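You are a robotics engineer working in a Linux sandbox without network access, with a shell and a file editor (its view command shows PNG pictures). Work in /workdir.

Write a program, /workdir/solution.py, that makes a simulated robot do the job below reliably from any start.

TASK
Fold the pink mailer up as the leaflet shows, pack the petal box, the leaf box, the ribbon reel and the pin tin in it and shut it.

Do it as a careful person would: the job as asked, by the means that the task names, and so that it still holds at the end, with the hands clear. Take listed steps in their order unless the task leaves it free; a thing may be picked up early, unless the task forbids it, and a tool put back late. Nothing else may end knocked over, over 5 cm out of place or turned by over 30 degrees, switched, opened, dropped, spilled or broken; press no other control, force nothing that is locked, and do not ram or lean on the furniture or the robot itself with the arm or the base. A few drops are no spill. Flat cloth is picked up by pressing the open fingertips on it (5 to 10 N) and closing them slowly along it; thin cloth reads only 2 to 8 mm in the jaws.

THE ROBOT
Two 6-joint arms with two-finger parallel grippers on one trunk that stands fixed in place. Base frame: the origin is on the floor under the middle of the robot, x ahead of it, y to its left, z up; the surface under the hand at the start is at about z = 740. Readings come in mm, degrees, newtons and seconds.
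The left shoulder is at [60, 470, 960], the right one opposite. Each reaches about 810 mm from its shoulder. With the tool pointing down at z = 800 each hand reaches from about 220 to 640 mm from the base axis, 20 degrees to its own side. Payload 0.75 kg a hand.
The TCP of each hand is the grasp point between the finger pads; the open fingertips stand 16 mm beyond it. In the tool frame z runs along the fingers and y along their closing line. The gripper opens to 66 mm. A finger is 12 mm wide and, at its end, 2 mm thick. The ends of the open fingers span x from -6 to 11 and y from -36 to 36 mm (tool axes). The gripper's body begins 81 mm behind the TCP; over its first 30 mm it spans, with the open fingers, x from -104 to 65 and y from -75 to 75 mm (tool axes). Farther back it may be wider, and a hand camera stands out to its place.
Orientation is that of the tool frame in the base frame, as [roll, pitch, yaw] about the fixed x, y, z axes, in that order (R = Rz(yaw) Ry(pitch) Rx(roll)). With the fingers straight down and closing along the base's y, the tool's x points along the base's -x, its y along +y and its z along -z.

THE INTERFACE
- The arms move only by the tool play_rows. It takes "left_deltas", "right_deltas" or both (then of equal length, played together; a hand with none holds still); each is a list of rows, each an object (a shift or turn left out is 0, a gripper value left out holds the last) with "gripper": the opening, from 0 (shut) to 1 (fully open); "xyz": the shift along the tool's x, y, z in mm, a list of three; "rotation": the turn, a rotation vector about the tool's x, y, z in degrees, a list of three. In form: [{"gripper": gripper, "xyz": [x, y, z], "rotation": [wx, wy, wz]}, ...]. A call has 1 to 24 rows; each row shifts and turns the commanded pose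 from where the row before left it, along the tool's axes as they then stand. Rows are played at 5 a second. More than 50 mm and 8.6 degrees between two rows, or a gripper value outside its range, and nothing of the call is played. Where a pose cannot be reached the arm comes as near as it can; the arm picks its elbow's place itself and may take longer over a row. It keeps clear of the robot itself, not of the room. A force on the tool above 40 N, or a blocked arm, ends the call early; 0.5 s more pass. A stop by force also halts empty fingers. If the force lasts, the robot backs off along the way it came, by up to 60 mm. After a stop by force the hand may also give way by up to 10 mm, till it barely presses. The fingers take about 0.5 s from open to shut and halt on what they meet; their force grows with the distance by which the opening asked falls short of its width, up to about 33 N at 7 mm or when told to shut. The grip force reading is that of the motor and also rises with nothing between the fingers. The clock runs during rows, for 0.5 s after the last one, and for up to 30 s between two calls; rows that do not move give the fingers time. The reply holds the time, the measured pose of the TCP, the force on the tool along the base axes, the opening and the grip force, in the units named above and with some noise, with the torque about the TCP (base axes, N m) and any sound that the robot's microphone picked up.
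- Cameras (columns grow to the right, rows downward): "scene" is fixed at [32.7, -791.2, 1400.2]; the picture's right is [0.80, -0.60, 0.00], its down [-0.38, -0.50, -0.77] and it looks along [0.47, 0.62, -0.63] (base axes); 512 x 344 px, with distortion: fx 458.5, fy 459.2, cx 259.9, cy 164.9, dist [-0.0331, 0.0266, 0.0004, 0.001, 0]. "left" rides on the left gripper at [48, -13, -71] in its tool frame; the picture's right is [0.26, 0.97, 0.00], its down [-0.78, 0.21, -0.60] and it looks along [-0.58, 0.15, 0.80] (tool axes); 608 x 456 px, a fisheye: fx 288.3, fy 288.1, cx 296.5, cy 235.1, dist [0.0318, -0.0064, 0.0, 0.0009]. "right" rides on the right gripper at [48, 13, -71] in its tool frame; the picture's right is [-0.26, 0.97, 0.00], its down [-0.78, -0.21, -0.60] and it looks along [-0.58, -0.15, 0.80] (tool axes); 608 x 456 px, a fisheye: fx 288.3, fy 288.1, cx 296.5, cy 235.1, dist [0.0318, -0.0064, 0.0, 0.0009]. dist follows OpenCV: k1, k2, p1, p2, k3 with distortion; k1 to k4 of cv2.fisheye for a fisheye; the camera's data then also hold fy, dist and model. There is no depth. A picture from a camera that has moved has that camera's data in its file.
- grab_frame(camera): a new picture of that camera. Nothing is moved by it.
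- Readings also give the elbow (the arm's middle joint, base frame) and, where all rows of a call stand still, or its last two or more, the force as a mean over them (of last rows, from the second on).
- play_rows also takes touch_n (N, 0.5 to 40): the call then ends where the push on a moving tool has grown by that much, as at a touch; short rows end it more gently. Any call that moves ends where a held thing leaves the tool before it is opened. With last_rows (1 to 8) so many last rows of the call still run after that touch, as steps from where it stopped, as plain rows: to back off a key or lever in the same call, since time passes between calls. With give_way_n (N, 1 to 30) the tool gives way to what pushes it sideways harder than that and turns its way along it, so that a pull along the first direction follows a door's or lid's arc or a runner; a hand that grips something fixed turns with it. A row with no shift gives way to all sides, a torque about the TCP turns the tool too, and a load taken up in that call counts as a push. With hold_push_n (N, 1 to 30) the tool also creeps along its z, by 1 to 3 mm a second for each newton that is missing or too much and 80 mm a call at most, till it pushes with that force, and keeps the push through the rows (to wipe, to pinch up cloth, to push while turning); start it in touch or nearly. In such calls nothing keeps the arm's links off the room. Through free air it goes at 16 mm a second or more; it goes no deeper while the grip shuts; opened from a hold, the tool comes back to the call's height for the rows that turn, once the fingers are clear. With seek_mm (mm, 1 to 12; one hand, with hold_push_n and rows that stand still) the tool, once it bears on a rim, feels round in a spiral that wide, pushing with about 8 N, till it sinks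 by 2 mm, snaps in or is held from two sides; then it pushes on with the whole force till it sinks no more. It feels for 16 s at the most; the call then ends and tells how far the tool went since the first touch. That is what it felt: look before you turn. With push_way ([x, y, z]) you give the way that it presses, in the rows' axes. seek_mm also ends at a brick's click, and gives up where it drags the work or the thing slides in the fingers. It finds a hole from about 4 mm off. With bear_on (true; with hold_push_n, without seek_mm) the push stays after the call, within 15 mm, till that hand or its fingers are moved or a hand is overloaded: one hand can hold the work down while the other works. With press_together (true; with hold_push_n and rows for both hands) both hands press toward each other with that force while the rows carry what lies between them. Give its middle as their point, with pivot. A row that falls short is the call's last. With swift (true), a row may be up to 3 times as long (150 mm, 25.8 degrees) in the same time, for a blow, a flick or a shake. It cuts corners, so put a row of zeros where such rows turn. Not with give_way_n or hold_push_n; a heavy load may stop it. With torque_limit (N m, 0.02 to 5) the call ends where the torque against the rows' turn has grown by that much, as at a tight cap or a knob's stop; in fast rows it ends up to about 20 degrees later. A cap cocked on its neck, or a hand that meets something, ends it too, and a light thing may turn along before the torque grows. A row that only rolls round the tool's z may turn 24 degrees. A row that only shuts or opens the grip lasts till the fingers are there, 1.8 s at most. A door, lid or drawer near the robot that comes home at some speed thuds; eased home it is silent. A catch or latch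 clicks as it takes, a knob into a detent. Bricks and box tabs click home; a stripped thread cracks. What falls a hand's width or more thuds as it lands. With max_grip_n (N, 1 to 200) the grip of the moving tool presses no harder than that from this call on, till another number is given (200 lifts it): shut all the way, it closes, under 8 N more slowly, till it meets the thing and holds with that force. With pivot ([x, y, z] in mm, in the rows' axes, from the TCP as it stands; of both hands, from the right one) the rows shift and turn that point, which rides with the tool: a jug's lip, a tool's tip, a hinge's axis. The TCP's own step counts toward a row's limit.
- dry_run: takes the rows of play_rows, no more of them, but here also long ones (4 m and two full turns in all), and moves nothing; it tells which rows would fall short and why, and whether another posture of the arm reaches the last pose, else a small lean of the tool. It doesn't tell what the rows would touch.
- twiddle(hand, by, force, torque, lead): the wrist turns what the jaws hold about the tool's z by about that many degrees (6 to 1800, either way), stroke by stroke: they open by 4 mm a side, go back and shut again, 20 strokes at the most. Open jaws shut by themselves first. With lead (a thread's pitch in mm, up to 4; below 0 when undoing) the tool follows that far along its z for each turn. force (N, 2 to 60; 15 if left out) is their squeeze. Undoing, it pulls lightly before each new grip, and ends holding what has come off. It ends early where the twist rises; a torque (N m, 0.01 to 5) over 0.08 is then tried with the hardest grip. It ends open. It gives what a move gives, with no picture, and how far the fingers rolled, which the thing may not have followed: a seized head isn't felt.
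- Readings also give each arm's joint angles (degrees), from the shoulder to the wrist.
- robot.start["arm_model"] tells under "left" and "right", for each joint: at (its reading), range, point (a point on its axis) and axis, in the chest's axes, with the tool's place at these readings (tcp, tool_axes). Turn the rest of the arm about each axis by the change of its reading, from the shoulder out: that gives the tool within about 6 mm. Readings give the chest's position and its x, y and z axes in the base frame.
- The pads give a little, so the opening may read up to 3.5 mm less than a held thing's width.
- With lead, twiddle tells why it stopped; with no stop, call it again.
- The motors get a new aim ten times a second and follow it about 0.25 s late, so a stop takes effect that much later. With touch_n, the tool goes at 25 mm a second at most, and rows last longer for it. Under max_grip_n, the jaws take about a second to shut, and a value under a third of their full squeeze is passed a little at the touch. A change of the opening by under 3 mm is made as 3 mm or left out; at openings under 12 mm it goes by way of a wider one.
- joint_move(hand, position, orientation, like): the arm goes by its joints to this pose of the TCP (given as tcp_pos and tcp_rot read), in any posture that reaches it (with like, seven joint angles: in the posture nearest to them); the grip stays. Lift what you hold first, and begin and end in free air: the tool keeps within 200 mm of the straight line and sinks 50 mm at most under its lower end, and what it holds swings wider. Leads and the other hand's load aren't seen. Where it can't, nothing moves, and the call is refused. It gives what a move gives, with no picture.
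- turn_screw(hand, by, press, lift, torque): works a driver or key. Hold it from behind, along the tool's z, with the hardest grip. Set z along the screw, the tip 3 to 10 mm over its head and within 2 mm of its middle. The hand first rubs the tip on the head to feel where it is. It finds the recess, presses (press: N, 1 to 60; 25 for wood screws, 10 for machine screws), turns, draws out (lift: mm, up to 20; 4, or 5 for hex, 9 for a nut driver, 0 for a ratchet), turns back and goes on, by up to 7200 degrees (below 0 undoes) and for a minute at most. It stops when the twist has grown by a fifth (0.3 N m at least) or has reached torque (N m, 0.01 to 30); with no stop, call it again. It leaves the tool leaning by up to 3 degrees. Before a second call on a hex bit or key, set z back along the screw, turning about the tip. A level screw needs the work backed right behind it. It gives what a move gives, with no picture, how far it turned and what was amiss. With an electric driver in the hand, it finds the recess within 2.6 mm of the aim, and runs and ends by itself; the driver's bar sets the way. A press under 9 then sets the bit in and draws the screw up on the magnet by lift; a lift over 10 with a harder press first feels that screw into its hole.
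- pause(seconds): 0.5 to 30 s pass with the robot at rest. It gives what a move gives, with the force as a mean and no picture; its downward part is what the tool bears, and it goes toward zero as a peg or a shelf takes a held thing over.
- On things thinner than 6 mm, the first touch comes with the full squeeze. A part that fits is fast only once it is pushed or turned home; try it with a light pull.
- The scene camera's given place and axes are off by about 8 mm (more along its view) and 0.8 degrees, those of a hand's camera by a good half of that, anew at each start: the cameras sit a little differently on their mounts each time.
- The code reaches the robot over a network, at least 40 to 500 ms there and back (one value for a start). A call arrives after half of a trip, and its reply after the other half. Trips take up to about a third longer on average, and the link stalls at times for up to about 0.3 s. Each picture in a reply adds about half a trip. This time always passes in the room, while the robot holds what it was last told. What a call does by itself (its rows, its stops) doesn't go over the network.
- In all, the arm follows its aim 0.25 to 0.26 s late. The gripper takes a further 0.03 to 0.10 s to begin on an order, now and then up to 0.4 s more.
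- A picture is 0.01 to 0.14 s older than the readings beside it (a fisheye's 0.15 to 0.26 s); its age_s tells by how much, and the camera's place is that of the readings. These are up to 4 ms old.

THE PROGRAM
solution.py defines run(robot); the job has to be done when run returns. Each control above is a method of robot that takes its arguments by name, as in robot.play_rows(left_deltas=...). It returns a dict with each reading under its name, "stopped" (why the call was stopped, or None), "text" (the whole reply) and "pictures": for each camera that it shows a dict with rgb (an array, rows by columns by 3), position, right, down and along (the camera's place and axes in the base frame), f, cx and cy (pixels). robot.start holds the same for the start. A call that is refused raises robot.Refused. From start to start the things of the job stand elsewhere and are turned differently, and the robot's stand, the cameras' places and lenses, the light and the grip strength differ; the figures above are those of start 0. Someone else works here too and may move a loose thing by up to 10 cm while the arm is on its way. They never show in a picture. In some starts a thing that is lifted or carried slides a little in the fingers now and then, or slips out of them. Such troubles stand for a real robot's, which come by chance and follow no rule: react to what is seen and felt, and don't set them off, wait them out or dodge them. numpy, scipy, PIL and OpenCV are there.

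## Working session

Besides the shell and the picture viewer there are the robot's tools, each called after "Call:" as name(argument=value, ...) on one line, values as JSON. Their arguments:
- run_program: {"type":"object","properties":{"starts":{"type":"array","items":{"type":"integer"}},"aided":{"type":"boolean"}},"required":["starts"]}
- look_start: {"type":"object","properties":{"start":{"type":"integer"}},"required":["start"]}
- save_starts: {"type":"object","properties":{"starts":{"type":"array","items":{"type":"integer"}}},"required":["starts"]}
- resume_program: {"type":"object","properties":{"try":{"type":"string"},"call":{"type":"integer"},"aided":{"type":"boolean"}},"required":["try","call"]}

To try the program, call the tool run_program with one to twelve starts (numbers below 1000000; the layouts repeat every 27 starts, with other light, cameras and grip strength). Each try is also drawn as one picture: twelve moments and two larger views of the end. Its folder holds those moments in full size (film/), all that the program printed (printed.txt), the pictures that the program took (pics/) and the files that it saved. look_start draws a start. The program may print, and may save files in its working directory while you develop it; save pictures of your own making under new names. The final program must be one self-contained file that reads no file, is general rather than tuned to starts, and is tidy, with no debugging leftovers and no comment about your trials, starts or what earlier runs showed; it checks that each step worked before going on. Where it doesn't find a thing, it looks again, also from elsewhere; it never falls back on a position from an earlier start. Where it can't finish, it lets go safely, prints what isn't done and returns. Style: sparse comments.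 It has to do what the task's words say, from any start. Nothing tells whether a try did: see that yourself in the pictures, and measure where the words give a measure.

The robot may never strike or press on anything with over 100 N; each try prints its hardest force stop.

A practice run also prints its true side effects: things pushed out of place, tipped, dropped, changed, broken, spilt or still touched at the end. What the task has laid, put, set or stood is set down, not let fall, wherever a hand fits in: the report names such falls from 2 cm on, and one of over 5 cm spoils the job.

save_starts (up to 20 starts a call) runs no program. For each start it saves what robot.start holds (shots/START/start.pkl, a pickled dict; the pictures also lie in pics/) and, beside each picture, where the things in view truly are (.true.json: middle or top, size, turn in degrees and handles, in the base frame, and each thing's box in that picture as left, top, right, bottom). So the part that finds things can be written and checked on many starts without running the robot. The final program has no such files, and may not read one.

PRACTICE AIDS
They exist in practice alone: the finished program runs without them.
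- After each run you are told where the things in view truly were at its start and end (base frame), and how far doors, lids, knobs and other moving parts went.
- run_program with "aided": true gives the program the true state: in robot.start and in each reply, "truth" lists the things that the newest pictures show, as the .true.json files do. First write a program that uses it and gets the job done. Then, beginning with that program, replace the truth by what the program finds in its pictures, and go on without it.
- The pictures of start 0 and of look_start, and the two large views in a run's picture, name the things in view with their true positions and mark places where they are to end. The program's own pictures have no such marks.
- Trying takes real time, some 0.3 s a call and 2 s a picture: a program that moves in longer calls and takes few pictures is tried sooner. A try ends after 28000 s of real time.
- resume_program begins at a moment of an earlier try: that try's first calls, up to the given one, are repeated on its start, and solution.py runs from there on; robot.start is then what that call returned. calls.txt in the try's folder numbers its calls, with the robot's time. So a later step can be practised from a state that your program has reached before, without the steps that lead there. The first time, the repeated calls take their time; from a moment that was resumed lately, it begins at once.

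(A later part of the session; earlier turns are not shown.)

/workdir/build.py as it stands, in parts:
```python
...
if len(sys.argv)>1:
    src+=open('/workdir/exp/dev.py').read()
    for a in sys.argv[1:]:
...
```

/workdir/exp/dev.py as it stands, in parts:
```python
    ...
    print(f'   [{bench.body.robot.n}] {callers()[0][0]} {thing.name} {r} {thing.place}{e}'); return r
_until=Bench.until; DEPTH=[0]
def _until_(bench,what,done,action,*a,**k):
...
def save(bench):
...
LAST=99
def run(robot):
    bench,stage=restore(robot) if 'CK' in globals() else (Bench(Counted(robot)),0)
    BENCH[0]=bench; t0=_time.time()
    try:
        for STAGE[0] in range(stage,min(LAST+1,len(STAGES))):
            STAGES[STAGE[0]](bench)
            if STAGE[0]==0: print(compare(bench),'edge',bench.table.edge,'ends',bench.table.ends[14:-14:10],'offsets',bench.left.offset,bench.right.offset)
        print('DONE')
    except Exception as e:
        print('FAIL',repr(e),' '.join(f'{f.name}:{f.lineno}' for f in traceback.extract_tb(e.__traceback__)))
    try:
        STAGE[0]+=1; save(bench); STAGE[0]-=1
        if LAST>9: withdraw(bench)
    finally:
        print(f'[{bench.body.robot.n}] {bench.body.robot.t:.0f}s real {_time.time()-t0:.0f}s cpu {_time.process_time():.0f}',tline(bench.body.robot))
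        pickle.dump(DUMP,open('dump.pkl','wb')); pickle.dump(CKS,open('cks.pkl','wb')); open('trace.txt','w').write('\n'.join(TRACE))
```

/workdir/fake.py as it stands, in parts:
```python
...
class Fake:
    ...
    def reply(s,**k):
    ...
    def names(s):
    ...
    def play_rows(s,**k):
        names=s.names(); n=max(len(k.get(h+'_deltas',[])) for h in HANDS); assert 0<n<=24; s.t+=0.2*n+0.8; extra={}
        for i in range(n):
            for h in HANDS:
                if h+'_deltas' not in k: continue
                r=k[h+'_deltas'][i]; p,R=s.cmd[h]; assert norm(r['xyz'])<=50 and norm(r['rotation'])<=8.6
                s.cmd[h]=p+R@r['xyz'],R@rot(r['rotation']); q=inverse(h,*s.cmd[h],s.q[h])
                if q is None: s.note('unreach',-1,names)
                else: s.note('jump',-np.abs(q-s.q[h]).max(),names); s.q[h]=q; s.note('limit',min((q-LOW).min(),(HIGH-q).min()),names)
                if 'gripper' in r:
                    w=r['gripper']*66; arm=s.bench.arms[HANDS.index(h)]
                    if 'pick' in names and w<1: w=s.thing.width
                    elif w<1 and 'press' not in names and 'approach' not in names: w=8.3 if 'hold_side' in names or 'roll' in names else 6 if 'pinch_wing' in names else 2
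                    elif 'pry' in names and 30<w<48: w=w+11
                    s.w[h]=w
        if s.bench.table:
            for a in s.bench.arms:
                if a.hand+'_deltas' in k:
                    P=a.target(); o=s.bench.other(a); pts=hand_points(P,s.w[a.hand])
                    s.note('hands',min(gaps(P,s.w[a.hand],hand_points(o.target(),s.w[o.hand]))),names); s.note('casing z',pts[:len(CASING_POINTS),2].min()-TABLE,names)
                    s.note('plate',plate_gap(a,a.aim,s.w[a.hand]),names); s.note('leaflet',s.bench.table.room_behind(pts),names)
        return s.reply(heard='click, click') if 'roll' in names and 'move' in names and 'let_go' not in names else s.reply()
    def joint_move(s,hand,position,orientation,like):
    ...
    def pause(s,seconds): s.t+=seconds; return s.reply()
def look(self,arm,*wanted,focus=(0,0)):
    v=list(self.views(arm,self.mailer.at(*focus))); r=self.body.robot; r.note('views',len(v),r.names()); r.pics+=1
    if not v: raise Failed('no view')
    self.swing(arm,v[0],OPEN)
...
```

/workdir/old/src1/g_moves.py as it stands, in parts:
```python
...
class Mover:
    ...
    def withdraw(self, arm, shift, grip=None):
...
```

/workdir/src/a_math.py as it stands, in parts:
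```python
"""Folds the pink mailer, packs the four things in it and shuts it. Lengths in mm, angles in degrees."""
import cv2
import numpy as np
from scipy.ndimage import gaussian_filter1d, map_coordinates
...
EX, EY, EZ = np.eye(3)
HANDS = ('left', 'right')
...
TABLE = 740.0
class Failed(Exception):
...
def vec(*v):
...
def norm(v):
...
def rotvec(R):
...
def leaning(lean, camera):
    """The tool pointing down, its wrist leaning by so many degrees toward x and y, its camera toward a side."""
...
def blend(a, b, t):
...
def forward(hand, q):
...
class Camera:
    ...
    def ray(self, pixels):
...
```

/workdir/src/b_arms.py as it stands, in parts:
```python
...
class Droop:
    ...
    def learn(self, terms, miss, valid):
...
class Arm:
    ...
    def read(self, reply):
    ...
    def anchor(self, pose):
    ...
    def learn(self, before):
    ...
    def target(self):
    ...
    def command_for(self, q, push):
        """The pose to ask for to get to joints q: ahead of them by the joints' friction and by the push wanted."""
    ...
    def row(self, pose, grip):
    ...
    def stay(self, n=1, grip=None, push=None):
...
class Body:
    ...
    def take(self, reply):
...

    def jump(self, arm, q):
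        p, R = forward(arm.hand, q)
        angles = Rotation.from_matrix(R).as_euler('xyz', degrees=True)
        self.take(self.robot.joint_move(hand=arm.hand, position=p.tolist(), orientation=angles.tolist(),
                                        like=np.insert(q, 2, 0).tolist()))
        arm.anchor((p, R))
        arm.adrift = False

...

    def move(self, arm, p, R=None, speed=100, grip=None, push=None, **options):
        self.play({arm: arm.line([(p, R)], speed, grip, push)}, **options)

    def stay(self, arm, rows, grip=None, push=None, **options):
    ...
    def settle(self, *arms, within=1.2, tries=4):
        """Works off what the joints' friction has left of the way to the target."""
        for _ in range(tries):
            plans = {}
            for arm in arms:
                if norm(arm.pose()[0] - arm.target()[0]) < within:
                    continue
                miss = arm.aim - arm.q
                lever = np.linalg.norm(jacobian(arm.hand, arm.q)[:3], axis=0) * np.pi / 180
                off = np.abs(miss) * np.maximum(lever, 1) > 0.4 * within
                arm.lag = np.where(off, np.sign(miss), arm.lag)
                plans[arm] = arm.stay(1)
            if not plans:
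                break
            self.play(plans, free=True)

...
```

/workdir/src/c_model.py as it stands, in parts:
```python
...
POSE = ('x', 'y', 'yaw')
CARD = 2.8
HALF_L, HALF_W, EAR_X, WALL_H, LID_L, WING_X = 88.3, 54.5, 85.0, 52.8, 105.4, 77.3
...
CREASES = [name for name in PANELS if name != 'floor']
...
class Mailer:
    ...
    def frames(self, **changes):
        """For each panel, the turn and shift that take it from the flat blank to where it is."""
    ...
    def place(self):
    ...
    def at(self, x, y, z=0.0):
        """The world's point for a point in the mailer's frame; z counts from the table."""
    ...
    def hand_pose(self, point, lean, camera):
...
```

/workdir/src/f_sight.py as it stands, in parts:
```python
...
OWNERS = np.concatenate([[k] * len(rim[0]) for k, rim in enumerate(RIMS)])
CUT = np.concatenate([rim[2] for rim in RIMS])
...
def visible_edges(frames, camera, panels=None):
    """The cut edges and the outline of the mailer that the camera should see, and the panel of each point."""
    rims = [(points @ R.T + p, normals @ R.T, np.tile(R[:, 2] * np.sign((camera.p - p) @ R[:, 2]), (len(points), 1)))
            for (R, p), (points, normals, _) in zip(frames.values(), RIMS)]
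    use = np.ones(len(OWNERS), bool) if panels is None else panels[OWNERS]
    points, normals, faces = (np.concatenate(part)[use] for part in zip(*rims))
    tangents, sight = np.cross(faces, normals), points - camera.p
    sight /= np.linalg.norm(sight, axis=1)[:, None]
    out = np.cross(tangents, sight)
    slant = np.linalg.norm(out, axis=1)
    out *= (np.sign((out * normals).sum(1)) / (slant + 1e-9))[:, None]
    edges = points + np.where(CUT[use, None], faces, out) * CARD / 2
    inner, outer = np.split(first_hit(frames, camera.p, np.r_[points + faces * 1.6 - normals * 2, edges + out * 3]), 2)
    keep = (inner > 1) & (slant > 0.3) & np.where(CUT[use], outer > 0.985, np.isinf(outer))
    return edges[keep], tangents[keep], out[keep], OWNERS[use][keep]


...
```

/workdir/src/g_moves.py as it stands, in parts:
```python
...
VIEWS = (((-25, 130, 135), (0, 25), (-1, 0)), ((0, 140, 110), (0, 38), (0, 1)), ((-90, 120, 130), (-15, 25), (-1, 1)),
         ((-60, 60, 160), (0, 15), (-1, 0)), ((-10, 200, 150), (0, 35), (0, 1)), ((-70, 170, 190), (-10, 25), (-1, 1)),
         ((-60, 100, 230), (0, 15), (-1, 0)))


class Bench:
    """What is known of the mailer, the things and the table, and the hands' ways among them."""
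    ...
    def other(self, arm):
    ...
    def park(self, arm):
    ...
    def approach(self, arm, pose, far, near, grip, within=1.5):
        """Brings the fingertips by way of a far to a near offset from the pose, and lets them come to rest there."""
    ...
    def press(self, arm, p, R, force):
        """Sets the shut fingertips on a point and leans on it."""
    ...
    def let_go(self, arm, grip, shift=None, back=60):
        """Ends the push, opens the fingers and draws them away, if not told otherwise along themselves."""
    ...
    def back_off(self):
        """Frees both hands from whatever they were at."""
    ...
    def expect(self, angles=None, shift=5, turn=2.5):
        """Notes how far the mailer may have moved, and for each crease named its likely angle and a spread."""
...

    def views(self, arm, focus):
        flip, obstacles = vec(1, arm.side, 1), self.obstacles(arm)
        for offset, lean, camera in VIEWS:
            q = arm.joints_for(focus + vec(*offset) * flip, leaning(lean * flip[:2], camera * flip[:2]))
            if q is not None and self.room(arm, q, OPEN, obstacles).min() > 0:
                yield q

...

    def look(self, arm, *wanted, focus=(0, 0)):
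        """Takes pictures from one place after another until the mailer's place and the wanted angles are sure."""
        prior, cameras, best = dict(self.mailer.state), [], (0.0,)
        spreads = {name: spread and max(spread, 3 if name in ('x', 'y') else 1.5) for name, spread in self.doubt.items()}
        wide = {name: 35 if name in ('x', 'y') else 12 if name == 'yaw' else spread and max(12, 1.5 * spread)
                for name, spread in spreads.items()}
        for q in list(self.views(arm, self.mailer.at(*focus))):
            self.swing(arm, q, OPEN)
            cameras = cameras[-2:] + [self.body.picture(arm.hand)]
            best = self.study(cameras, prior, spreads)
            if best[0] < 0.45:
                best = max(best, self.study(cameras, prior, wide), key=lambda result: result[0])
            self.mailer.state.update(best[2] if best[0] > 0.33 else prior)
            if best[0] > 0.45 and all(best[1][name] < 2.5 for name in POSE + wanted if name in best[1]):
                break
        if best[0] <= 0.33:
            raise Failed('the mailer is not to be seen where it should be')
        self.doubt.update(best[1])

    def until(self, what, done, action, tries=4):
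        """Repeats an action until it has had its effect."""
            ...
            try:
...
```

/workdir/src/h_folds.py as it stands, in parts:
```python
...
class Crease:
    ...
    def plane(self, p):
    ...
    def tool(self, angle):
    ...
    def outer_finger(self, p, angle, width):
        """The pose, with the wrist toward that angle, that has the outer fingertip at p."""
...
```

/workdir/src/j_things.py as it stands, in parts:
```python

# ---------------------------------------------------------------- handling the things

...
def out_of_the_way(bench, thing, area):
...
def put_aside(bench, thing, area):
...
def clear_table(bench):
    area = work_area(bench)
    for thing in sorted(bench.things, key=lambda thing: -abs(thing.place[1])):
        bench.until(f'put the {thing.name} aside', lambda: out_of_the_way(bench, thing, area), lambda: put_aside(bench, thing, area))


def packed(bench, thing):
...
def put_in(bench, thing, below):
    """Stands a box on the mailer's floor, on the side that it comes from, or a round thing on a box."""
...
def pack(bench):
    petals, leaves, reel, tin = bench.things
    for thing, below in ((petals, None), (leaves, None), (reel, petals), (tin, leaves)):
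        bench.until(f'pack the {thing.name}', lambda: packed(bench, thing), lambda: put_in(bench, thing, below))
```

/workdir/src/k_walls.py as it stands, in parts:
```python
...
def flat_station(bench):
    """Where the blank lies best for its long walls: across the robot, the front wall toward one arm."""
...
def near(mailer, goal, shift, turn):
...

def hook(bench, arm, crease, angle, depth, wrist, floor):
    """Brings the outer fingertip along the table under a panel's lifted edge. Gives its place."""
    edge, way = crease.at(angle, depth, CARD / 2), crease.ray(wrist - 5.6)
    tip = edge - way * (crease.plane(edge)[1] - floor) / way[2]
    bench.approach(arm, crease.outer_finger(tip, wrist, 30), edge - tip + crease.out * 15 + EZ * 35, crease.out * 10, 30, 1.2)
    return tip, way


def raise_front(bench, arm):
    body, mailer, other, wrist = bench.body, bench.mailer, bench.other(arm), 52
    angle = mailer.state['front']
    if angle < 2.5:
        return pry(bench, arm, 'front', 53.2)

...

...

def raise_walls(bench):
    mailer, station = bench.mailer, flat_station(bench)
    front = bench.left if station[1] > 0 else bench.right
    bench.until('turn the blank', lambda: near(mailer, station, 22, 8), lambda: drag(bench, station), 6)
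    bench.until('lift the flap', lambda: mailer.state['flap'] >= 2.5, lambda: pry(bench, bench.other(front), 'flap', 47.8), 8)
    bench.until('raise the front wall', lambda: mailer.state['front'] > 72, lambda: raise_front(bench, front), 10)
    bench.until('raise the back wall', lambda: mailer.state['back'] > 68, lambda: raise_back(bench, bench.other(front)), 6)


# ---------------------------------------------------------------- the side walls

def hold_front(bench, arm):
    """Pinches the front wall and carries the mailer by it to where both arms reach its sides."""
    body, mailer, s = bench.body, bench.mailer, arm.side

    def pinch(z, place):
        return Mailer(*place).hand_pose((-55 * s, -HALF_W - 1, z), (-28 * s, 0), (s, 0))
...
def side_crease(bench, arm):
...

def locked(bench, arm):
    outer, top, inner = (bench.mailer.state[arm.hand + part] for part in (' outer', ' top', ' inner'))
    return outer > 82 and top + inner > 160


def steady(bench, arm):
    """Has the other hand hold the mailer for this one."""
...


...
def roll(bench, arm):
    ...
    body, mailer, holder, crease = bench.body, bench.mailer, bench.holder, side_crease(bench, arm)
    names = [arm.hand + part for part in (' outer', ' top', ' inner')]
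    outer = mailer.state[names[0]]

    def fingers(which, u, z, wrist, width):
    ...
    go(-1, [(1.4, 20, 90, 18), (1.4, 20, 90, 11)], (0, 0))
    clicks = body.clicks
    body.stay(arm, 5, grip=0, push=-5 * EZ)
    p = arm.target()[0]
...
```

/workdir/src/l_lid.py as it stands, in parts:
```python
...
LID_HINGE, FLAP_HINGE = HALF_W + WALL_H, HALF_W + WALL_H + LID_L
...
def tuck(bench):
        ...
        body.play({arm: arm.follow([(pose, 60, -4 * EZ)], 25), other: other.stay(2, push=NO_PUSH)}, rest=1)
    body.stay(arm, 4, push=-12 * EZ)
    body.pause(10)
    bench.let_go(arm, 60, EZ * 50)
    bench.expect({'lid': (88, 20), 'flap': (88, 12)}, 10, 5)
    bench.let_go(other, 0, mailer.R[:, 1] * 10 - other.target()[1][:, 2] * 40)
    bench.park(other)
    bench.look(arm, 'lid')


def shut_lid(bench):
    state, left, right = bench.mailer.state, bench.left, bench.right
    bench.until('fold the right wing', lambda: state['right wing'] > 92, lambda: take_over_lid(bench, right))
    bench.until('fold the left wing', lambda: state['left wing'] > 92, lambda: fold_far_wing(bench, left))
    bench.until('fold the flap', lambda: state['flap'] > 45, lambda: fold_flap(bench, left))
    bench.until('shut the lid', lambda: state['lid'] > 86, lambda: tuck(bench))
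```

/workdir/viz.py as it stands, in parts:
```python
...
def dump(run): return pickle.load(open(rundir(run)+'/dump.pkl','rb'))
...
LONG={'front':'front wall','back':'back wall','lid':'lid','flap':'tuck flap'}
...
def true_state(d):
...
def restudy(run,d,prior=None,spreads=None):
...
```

```bash
cd /workdir && python3 - <<'EOF'
def sub(f,*pairs):
    s=open(f).read()
    for a,b in zip(pairs[::2],pairs[1::2]):
        assert s.count(a)==1,(f,a,s.count(a)); s=s.replace(a,b)
    open(f,'w').write(s)
open('ed.py','w').write('''def sub(f,*pairs):
    f='/workdir/'+f; s=open(f).read()
    for a,b in zip(pairs[::2],pairs[1::2]):
        assert s.count(a)==1,(f,a,s.count(a)); s=s.replace(a,b)
    open(f,'w').write(s)
def between(f,a,b,new):
    f='/workdir/'+f; s=open(f).read(); i=s.index(a); j=len(s) if b is None else s.index(b,i); open(f,'w').write(s[:i]+new+s[j:])
''')
from ed import *
between('src/b_arms.py','    def jump(self, arm, q):','    def move(self, arm, p','''    def command(self, arm, pose, like):
        angles = Rotation.from_matrix(pose[1]).as_euler('xyz', degrees=True)
        self.take(self.robot.joint_move(hand=arm.hand, position=pose[0].tolist(), orientation=angles.tolist(),
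                                        like=np.insert(like, 2, 0).tolist()))
        arm.command = pose

    def jump(self, arm, q):
        self.command(arm, forward(arm.hand, q), q)
        arm.anchor(arm.command)
        arm.adrift = False

    def play(self, plans, rest=0, free=False, **options):
        """Plays the arms' steps together. Free moves, which touch nothing, teach the droop."""
        before, aims = {arm: arm.q for arm in plans}, []
        for i in range(max(len(steps) for steps in plans.values()) + rest):
            steps = {arm: steps[min(i, len(steps) - 1)] for arm, steps in plans.items()}
            aims.append({arm: (arm.command_for(q, push), grip) for arm, (q, grip, push) in steps.items()})
        while aims:
            rows, done = {arm: [] for arm in aims[0]}, []
            for aim in aims:
                legs = {arm: (arm.command, pose) for arm, (pose, _) in aim.items()}
                parts = 1 + int(max(max(norm(b[0] - a[0]) / 49, norm(rotvec(a[1].T @ b[1])) / 8.4) for a, b in legs.values()))
                if len(done) + parts > 24:
                    break
                done += [done[-1] + 1 if done else 1] * parts
                for arm, (a, b) in legs.items():
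                    rows[arm] += [arm.row(blend(a, b, (k + 1) / parts), aim[arm][1]) for k in range(parts)]
            idle = {arm: arm.reading for arm in self.arms.values() if arm not in plans}
            self.take(self.robot.play_rows(**{arm.hand + '_deltas': r for arm, r in rows.items()}, **options))
            stop = self.reply['stopped'] or ''
            if 'left the tool' in stop:
                # A stop sets both arms' commands to where the arms are, so they are given their commands anew.
                aims = aims[done[int(stop.split()[3]) - 1] - 1:]
                aims = [{**{arm: (arm.command, arm.grip) for arm in idle}, **aim} for aim in aims]
                for arm in idle:
                    arm.command = idle[arm]
                for arm in plans:
                    self.command(arm, aims[0][arm][0], arm.q)
                    arm.grip = -1.0
                aims = aims[1:] or aims
            elif stop or any('out of reach' in key for key in self.reply):
                for arm in self.arms.values() if stop else plans:
                    arm.anchor(arm.reading)
                    arm.adrift = True
                raise Failed(f'a move ended early: {stop or "out of reach"}')
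            else:
                aims = aims[done[-1]:]
        for arm in plans if free else ():
            if not arm.adrift and norm(arm.force) < 18:
                arm.learn(before[arm])

''')
sub('src/b_arms.py',"if norm(arm.pose()[0] - arm.target()[0]) < within:\n                    continue","if norm(arm.pose()[0] - arm.target()[0]) < within or norm(arm.force) > 18:\n                    continue")
sub('src/f_sight.py',"""    keep = (inner > 1) & (slant > 0.3) & np.where(CUT[use], outer > 0.985, np.isinf(outer))
""","""    behind = (outer - 1) * np.linalg.norm(points - camera.p, axis=1)
    keep = (inner > 1) & (slant > 0.3) & np.where(CUT[use], behind > np.where(OWNERS[use] == 0, -3, 7), np.isinf(outer))
""")
between('src/g_moves.py','    def until(',None,'''    def attempt(self, what, action, creases):
        try:
            action()
        except Failed as failure:
            print(f'While trying to {what}: {failure}.')
            self.back_off()
            self.expect({name: (None, 30) for name in creases}, 20, 8)
            for arm in self.arms:
                self.park(arm)
            for arm in self.arms:
                self.look(arm)
                self.park(arm)

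    def work_through(self, *steps, tries=5):
        """Takes the first step whose result is missing until none is. A step: name, test, action, the creases it moves."""
        taken = []
        while True:
            what, _, action, *creases = next((step for step in steps if not step[1]()), (None,) * 3)
            if what is None:
                return
            if taken.count(what) == tries:
                raise Failed(f'could not {what}')
            taken.append(what)
            self.attempt(what, action, creases)
''')
sub('src/g_moves.py',"""             ((-60, 100, 230), (0, 15), (-1, 0)))
""" .replace('             ((-60','         ((-60'),"""         ((-60, 100, 230), (0, 15), (-1, 0)))
LOW_VIEWS = (((-20, 150, 70), (0, 55), (-1, 0)), ((-50, 140, 80), (-15, 45), (-1, 0)), ((0, 150, 90), (0, 40), (0, 1)))
""",
"    def views(self, arm, focus):","    def views(self, arm, focus, views):","for offset, lean, camera in VIEWS:","for offset, lean, camera in views:",
"    def look(self, arm, *wanted, focus=(0, 0)):","    def look(self, arm, *wanted, focus=(0, 0), views=VIEWS):",
"self.views(arm, self.mailer.at(*focus))","self.views(arm, self.mailer.at(*focus), views)",
"""        wide = {name: 35 if name in ('x', 'y') else 12 if name == 'yaw' else spread and max(12, 1.5 * spread)
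                for name, spread in spreads.items()}
""","""        wide = {name: 35 if name in ('x', 'y') else 12 if name == 'yaw' else 2 * spread for name, spread in spreads.items()}
""")
sub('src/j_things.py',"""    for thing in sorted(bench.things, key=lambda thing: -abs(thing.place[1])):
        bench.until(f'put the {thing.name} aside', lambda: out_of_the_way(bench, thing, area), lambda: put_aside(bench, thing, area))
""","""    bench.work_through(*((f'put the {thing.name} aside', partial(out_of_the_way, bench, thing, area), partial(put_aside, bench, thing, area))
                         for thing in sorted(bench.things, key=lambda thing: -abs(thing.place[1]))))
""","""    for thing, below in ((petals, None), (leaves, None), (reel, petals), (tin, leaves)):
        bench.until(f'pack the {thing.name}', lambda: packed(bench, thing), lambda: put_in(bench, thing, below))
""","""    bench.work_through(*((f'pack the {thing.name}', partial(packed, bench, thing), partial(put_in, bench, thing, below))
                         for thing, below in ((petals, None), (leaves, None), (reel, petals), (tin, leaves))))
""")
sub('src/a_math.py',"import cv2\n","from functools import partial\n\nimport cv2\n")
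between('src/k_walls.py','def hook(','def raise_front(','''def hook(bench, arm, crease, angle, depth, wrist, floor):
    """Sets the outer fingertip down before a panel's lifted edge. Gives its place under the edge and its way there."""
    edge, way = crease.at(angle, depth, CARD / 2), crease.ray(wrist - 5.6)
    height = crease.plane(edge)[1]
    tip = edge - way * (height - np.clip(height - 5, floor, 2.5)) / way[2]
    pose = crease.outer_finger(tip, wrist, 30)
    bench.approach(arm, pose, edge - tip + crease.out * 15 + EZ * 35, crease.out * 12 + EZ * 4, 30, 1.2)
    bench.body.move(arm, pose[0] + crease.out * 10, speed=20)
    return tip, way


''')
between('src/k_walls.py','def raise_walls(','# ------','''def raise_walls(bench):
    mailer, station = bench.mailer, flat_station(bench)
    state, front = mailer.state, bench.left if station[1] > 0 else bench.right
    back = bench.other(front)

    def in_place():
        return state['front'] > 20 or near(mailer, station, *((22, 8) if state['flap'] < 2.5 else (50, 15)))

    bench.work_through(
        ('turn the blank', in_place, partial(drag, bench, station)),
        ('lift the flap', lambda: state['flap'] >= 2.5 or state['front'] > 20, partial(pry, bench, back, 'flap', 47.8), 'flap'),
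        ('raise the front wall', lambda: state['front'] > 72, partial(raise_front, bench, front), 'front'),
        ('raise the back wall', lambda: state['back'] > 68, partial(raise_back, bench, back), 'back', 'lid', 'flap'), tries=10)


''')
between('src/k_walls.py','def locked(','def steady(','''def locked(bench, arm):
    return bench.mailer.state[arm.hand + ' outer'] > 82


''')
between('src/k_walls.py',"    clicks = body.clicks\n",None,'''    seat(bench, arm)


def seat(bench, arm):
    """Squeezes the double wall that stands between the fingers and leans it inward until its tabs click."""
    body, crease, clicks = bench.body, side_crease(bench, arm), bench.body.clicks
    outer, top, inner = (arm.hand + part for part in (' outer', ' top', ' inner'))
    body.stay(arm, 5, grip=0, push=-5 * EZ)
    p = arm.target()[0]
    for wrist in (100, 105, 109):
        if body.clicks < clicks + 2:
            body.move(arm, p - EZ, crease.tool(wrist), speed=30, rest=2)
    body.move(arm, p, crease.tool(90), speed=30, push=-8 * EZ, rest=2)
    bench.let_go(arm, 30)
    bench.expect({outer: (80, 30), top: (81, 0), inner: (98, 0)})
    bench.expect({arm.hand + ear: (89.5, 0) for ear in (' front ear', ' back ear')})
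    bench.look(arm, outer)
    if not locked(bench, arm):
        bench.expect({top: (52, 12), inner: (56, 15), outer: (None, 8)})
        bench.expect({arm.hand + ear: (98, 8) for ear in (' front ear', ' back ear')})
        return bench.look(arm, outer)
    bench.expect({outer: (89.5, 0)})
    for y in (0, -28, 28):
        if y == 0 or body.clicks < clicks + 2:
            bench.press(arm, *bench.mailer.hand_pose((-82 * arm.side, y, 56), (-10 * arm.side, 0), (arm.side, 0)), 17)
            bench.let_go(arm, 0, EZ * 40)


def side_steps(bench, arm):
    state, side = bench.mailer.state, arm.hand + ' '
    for end in ('back', 'front'):
        name = side + end + ' ear'
        yield f'fold in the {name}', lambda name=name: state[name] > 82, partial(fold_ear, bench, arm, end), name, 'front', 'back'
    yield 'bring the back wall upright', lambda: state['back'] > 82 or locked(bench, arm), partial(trim_back, bench, arm), 'back'
    yield f'lock the {side}wall', partial(locked, bench, arm), partial(roll, bench, arm), side + 'outer', side + 'top', side + 'inner'


def build_sides(bench):
    first = bench.right if bench.mailer.state['yaw'] < -90 else bench.left
    bench.work_through(*side_steps(bench, first), *side_steps(bench, bench.other(first)))
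    if bench.holder:
        arm = bench.holder
        bench.park(bench.other(arm))
        bench.let_go(arm, 30)
        bench.expect({'front': (89.5, 0), 'back': (88.5, 1.5), 'lid': (None, 4)}, 8, 4)
        bench.look(arm, 'lid')
''')
sub('src/k_walls.py',"""    names = [arm.hand + part for part in (' outer', ' top', ' inner')]
    outer = mailer.state[names[0]]
""","""    outer = mailer.state[arm.hand + ' outer']
""")
between('src/l_lid.py',"    body.stay(arm, 4, push=-12 * EZ)\n    body.pause(10)",None,'''    body.stay(arm, 4, push=-12 * EZ)
    body.pause(10)
    bench.let_go(arm, 60, EZ * 50)
    bench.expect({'lid': (85, 20), 'flap': (88, 12), 'back': (91, 1)}, 10, 5)
    bench.let_go(other, 0, mailer.R[:, 1] * 10 - other.target()[1][:, 2] * 40)
    bench.park(other)
    bench.look(arm, 'lid', views=LOW_VIEWS + VIEWS)


def press_lid(bench, arm):
    R, p = bench.mailer.frames()['lid']
    p, R = R @ vec(0, FLAP_HINGE - 15, -1.4) + p, bench.mailer.R @ leaning((-15 * arm.side, 0), (arm.side, 0))
    bench.park(bench.other(arm))
    bench.press(arm, p, R, 4)
    bench.body.move(arm, vec(*p[:2], TABLE + WALL_H - 1), speed=20, push=-12 * EZ)
    bench.body.pause(10)
    bench.let_go(arm, 0, EZ * 50)
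    bench.expect({'lid': (88, 8)})
    bench.look(arm, 'lid', views=LOW_VIEWS + VIEWS)


def shut_lid(bench):
    state, left, right = bench.mailer.state, bench.left, bench.right
    wings = 'lid', 'left wing', 'right wing'
    bench.work_through(
        ('fold the right wing', lambda: state['right wing'] > 92 or state['lid'] > 70, partial(take_over_lid, bench, right), *wings),
        ('fold the left wing', lambda: state['left wing'] > 92 or state['lid'] > 70, partial(fold_far_wing, bench, left), *wings),
        ('fold the flap', lambda: state['flap'] > 45, partial(fold_flap, bench, left), 'lid', 'flap'),
        ('tuck in the flap', lambda: state['lid'] > 74, partial(tuck, bench), 'lid', 'flap'),
        ('press the lid shut', lambda: state['lid'] > 87.5, partial(press_lid, bench, left), 'lid'))
''')
between('exp/dev.py','_until=Bench.until','CKS={}','''_attempt=Bench.attempt
def _attempt_(bench,what,*a):
    save(bench); print(f'[{bench.body.robot.n}] {bench.body.robot.t:.0f}s {what}')
    if what in STOP: raise SystemError('stopped before '+what)
    return _attempt(bench,what,*a)
Bench.attempt=_attempt_; STOP=(); PREP=None
''')
sub('exp/dev.py',"    BENCH[0]=bench; t0=_time.time()\n    try:\n","    BENCH[0]=bench; t0=_time.time()\n    try:\n        if PREP: PREP(bench)\n","if LAST>9: withdraw(bench)","if LAST>9 and not STOP: withdraw(bench)")
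sub('fake.py',"def look(self,arm,*wanted,focus=(0,0)):\n    v=list(self.views(arm,self.mailer.at(*focus)))","def look(self,arm,*wanted,focus=(0,0),views=VIEWS):\n    if 'seat' in self.body.robot.names(): self.mailer.state[arm.hand+' outer']=89\n    v=list(self.views(arm,self.mailer.at(*focus),views))","if 'roll' in names and 'move'","if 'seat' in names and 'move'")
EOF
cat > t1.py <<'EOF'
from viz import *
import sys
run=sys.argv[1]; errs=[]
for d in dump(run):
    if d['kind']!='look' or len(d['cams'])>1: continue
    T=true_state(d); prior,spreads=dict(d['prior']),dict(d['spreads']); n=0
    if spreads['x']>30: continue
    for h in HANDS:
        if T[h+' outer']>85 or d['prior'][h+' top']>50 and 'start3' not in run:
            n+=1
            for k,v in {'outer':89.5,'top':81,'inner':98,'front ear':89.5,'back ear':89.5}.items(): prior[h+' '+k]=v; spreads[h+' '+k]=0
    if n==2: prior['front']=89.5; spreads['front']=0; prior['back']=88.5 if prior['lid']<0 else 91; prior['lid']+=d['prior']['back']-prior['back']
    m,c,fit,doubt=restudy(run,d,prior,spreads)
    print(d['n'],d['cams'][0]['hand'][0],'%.2f>%.2f'%(d['result'][0],fit),m.place-[T[k] for k in POSE],*['%s %.0f(%.0f)'%(k,m.state[k],T[k]) for k in CREASES if abs(m.state[k]-T[k])>4 and d['truth'].get(LONG[k],{}).get('n')==d['n'] and doubt.get(k,0)<2.5],end='; ')
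EOF
OMP_NUM_THREADS=1 python3 t1.py 054_start6 > /tmp/a & OMP_NUM_THREADS=1 python3 t1.py 054_start17 > /tmp/b; wait; cat /tmp/a | tr -s ' '; echo; echo; cat /tmp/b | tr -s ' '; echo; OMP_NUM_THREADS=1 python3 fake.py 0 17
```

```text
138 l 0.69>0.84 [ 3. -4.4 -0.4]; 153 r 0.67>0.75 [ 4.2 -6.3 -0.2]; 167 r 0.67>0.75 [ 4.4 -6.1 -0.9]; 184 l 0.63>0.81 [ 3.9 -4.7 -0.1]; 204 l 0.74>0.84 [ 3.3 -5.6 -0.5]; 230 r 0.71>0.71 [ 4.3 -5.5 -0.8]; 245 r 0.63>0.65 [ 3.8 -5.8 -0.5]; 254 r 0.71>0.73 [ 3.5 -5.9 -0.7]; 264 r 0.62>0.64 [ 4.7 -5.4 -0.7]; 274 r 0.59>0.61 [ 3.7 -5.8 -0.2]; 297 r 0.66>0.66 [ 3.1 -5.7 -0.2]; 314 l 0.62>0.67 [ 3.4 -5. -0.5]; 324 l 0.59>0.61 [ 3.9 -5.3 -0.8]; 333 l 0.57>0.64 [ 4.1 -4.1 -0.2]; 355 l 0.60>0.61 [ 2. -4.2 -0.5]; 368 r 0.39>0.38 [ 6.9 -2.6 -2. ]; 392 l 0.37>0.58 [ 4.3 -4.8 0. ]; 419 r 0.43>0.39 [ 5.3 -2.3 -1.9]; 444 l 0.44>0.58 [ 4.2 -4.9 0. ]; 469 r 0.45>0.47 [ 4. -4.5 -0.6]; 478 r 0.47>0.72 [ 4.9 -4. -0.6]; 491 l 0.47>0.53 [ 4.1 -5.4 -0.3]; 507 l 0.40>0.39 [ 4.6 -5.4 0.1]; 517 l 0.59>0.74 [ 3.9 -4.5 -0.2]; 526 r 0.54>0.58 [ 4.5 -4. -0.7]; 533 l 0.45>0.61 [ 3.5 -4.9 -0.6]; 581 l 0.73>0.70 [ 4.1 -5.6 -0.9] lid 83(92); 587 l 0.67>0.66 [ 3.8 -5.6 -1. ] lid 83(92); 617 l 0.71>0.69 [ 4.7 -4.7 -0.2] lid 83(92); 623 l 0.68>0.66 [ 4.1 -4.9 -0.3] lid 83(92); 656 l 0.68>0.71 [ 3.6 -4.7 -0.2] lid 84(92); 662 l 0.70>0.67 [ 3.3 -4.9 -0.2] lid 83(92); 702 l 0.70>0.70 [ 4.6 -5.3 -0.4] lid 84(92); 

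131 l 0.71>0.80 [ 1.3 -1.4 -0.9]; 151 l 0.69>0.81 [ 1.6 -1. -0.8]; 168 l 0.63>0.70 [-1.5 -2.3 -1. ]; 182 r 0.67>0.83 [ 0.6 -0.7 -1. ]; 206 r 0.72>0.78 [ 1.1 1. -0.7]; 232 l 0.70>0.71 [ 0.5 -1.6 -0.3]; 250 l 0.72>0.74 [ 1.7 -1. -0.1]; 264 l 0.73>0.74 [ 1.2 -0.9 -0.8]; 274 l 0.56>0.58 [ 1.5 -1.1 -0.5]; 287 l 0.58>0.62 [ 1.8 -1. -0.2]; 309 l 0.71>0.72 [ 2. -0.5 -0.2]; 326 r 0.61>0.68 [ 1.7 -0.5 -0.3]; 343 r 0.55>0.63 [ 1.7 -0.8 -0.4]; 353 r 0.57>0.63 [ 1. -0.7 -1. ]; 374 r 0.55>0.67 [ 0.9 -1.1 -1. ]; 387 l 0.53>0.56 [ 0.9 -1.5 -0.1]; 419 l 0.53>0.58 [ 0.8 -2.3 -0.3]; 448 r 0.56>0.61 [ 1.2 -0.8 -0.5]; 475 l 0.51>0.52 [ 1.5 -2. -0.4]; 504 r 0.58>0.62 [ 1.4 -0.7 -0.5]; 515 r 0.56>0.58 [ 1.5 0.2 -0.7]; 527 l 0.52>0.55 [ 1.5 -0.4 -0.5]; 543 l 0.34>0.49 [ 2.4 -2.6 -0.2]; 557 l 0.59>0.61 [ 1.2 -3. -0.4]; 566 r 0.62>0.66 [ 1.7 0.3 -1.2]; 574 l 0.60>0.61 [ 1.4 -2.7 -0.9]; 620 l 0.72>0.67 [ 1.7 -2.4 -0.9] lid 83(92); 626 l 0.65>0.65 [ 1.2 -2.1 -0.9] lid 83(92); 664 l 0.67>0.66 [ 1.3 -2.2 -1. ] lid 83(92); 671 l 0.68>0.65 [ 1.1 -2.2 -1. ] lid 83(92); 706 l 0.68>0.71 [ 2.2 -2.3 -0.7] lid 83(91); 712 l 0.67>0.62 [ 1.6 -2.1 -0.7] lid 83(91); 754 l 0.67>0.67 [ 2.6 -2.3 -0.9] lid 83(91); 
0 t=984 calls=388 pics=42 cpu=4 aside [590  69]>[410 330] [506 258]>[510 300]
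     hands -2 seat<roll<attempt<work_throu
17 t=1003 calls=398 pics=44 cpu=4 aside [ 284 -254]>[ 280 -320] [543 245]>[530 300] [ 466 -199]>[ 450 -320]
     hands -2 seat<roll<attempt<work_throu
```

```bash
cd /workdir && ls && wc -l src/*.py && ls runs 2>/dev/null | tail -5; cat build.py
```

```text
build.py
ed.py
exp
fake.py
lg.py
mont.py
old
pics
plan.py
runs
shots
solution.py
src
start0
t1.py
t2.py
tr.py
util.py
v
viz.py
   180 src/a_math.py
   287 src/b_arms.py
   186 src/c_model.py
   115 src/d_calib.py
    69 src/e_space.py
   289 src/f_sight.py
   181 src/g_moves.py
    41 src/h_folds.py
    87 src/i_start.py
   184 src/j_things.py
   372 src/k_walls.py
   208 src/l_lid.py
    22 src/z_run.py
  2221 total
053_start6
054_start17
054_start20
054_start3
054_start6
import sys, glob, base64, pickle
src=''.join(open(f).read() for f in sorted(glob.glob('/workdir/src/[a-z]_*.py')))
if len(sys.argv)>1:
    src+=open('/workdir/exp/dev.py').read()
    for a in sys.argv[1:]:
        if a=='dev': continue
        if ':' in a and a[0].isdigit():
            run,n=a.split(':'); ck=pickle.load(open(glob.glob(f'/workdir/runs/{run}*/cks.pkl')[0],'rb'))[int(n)]
            src+='\nCK=%r\n'%base64.b64encode(ck).decode()
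        elif '=' in a: src+='\n'+a+'\n'
        else: src+='\n'+open(a).read()
compile(src,'solution.py','exec'); open('/workdir/solution.py','w').write(src)
```

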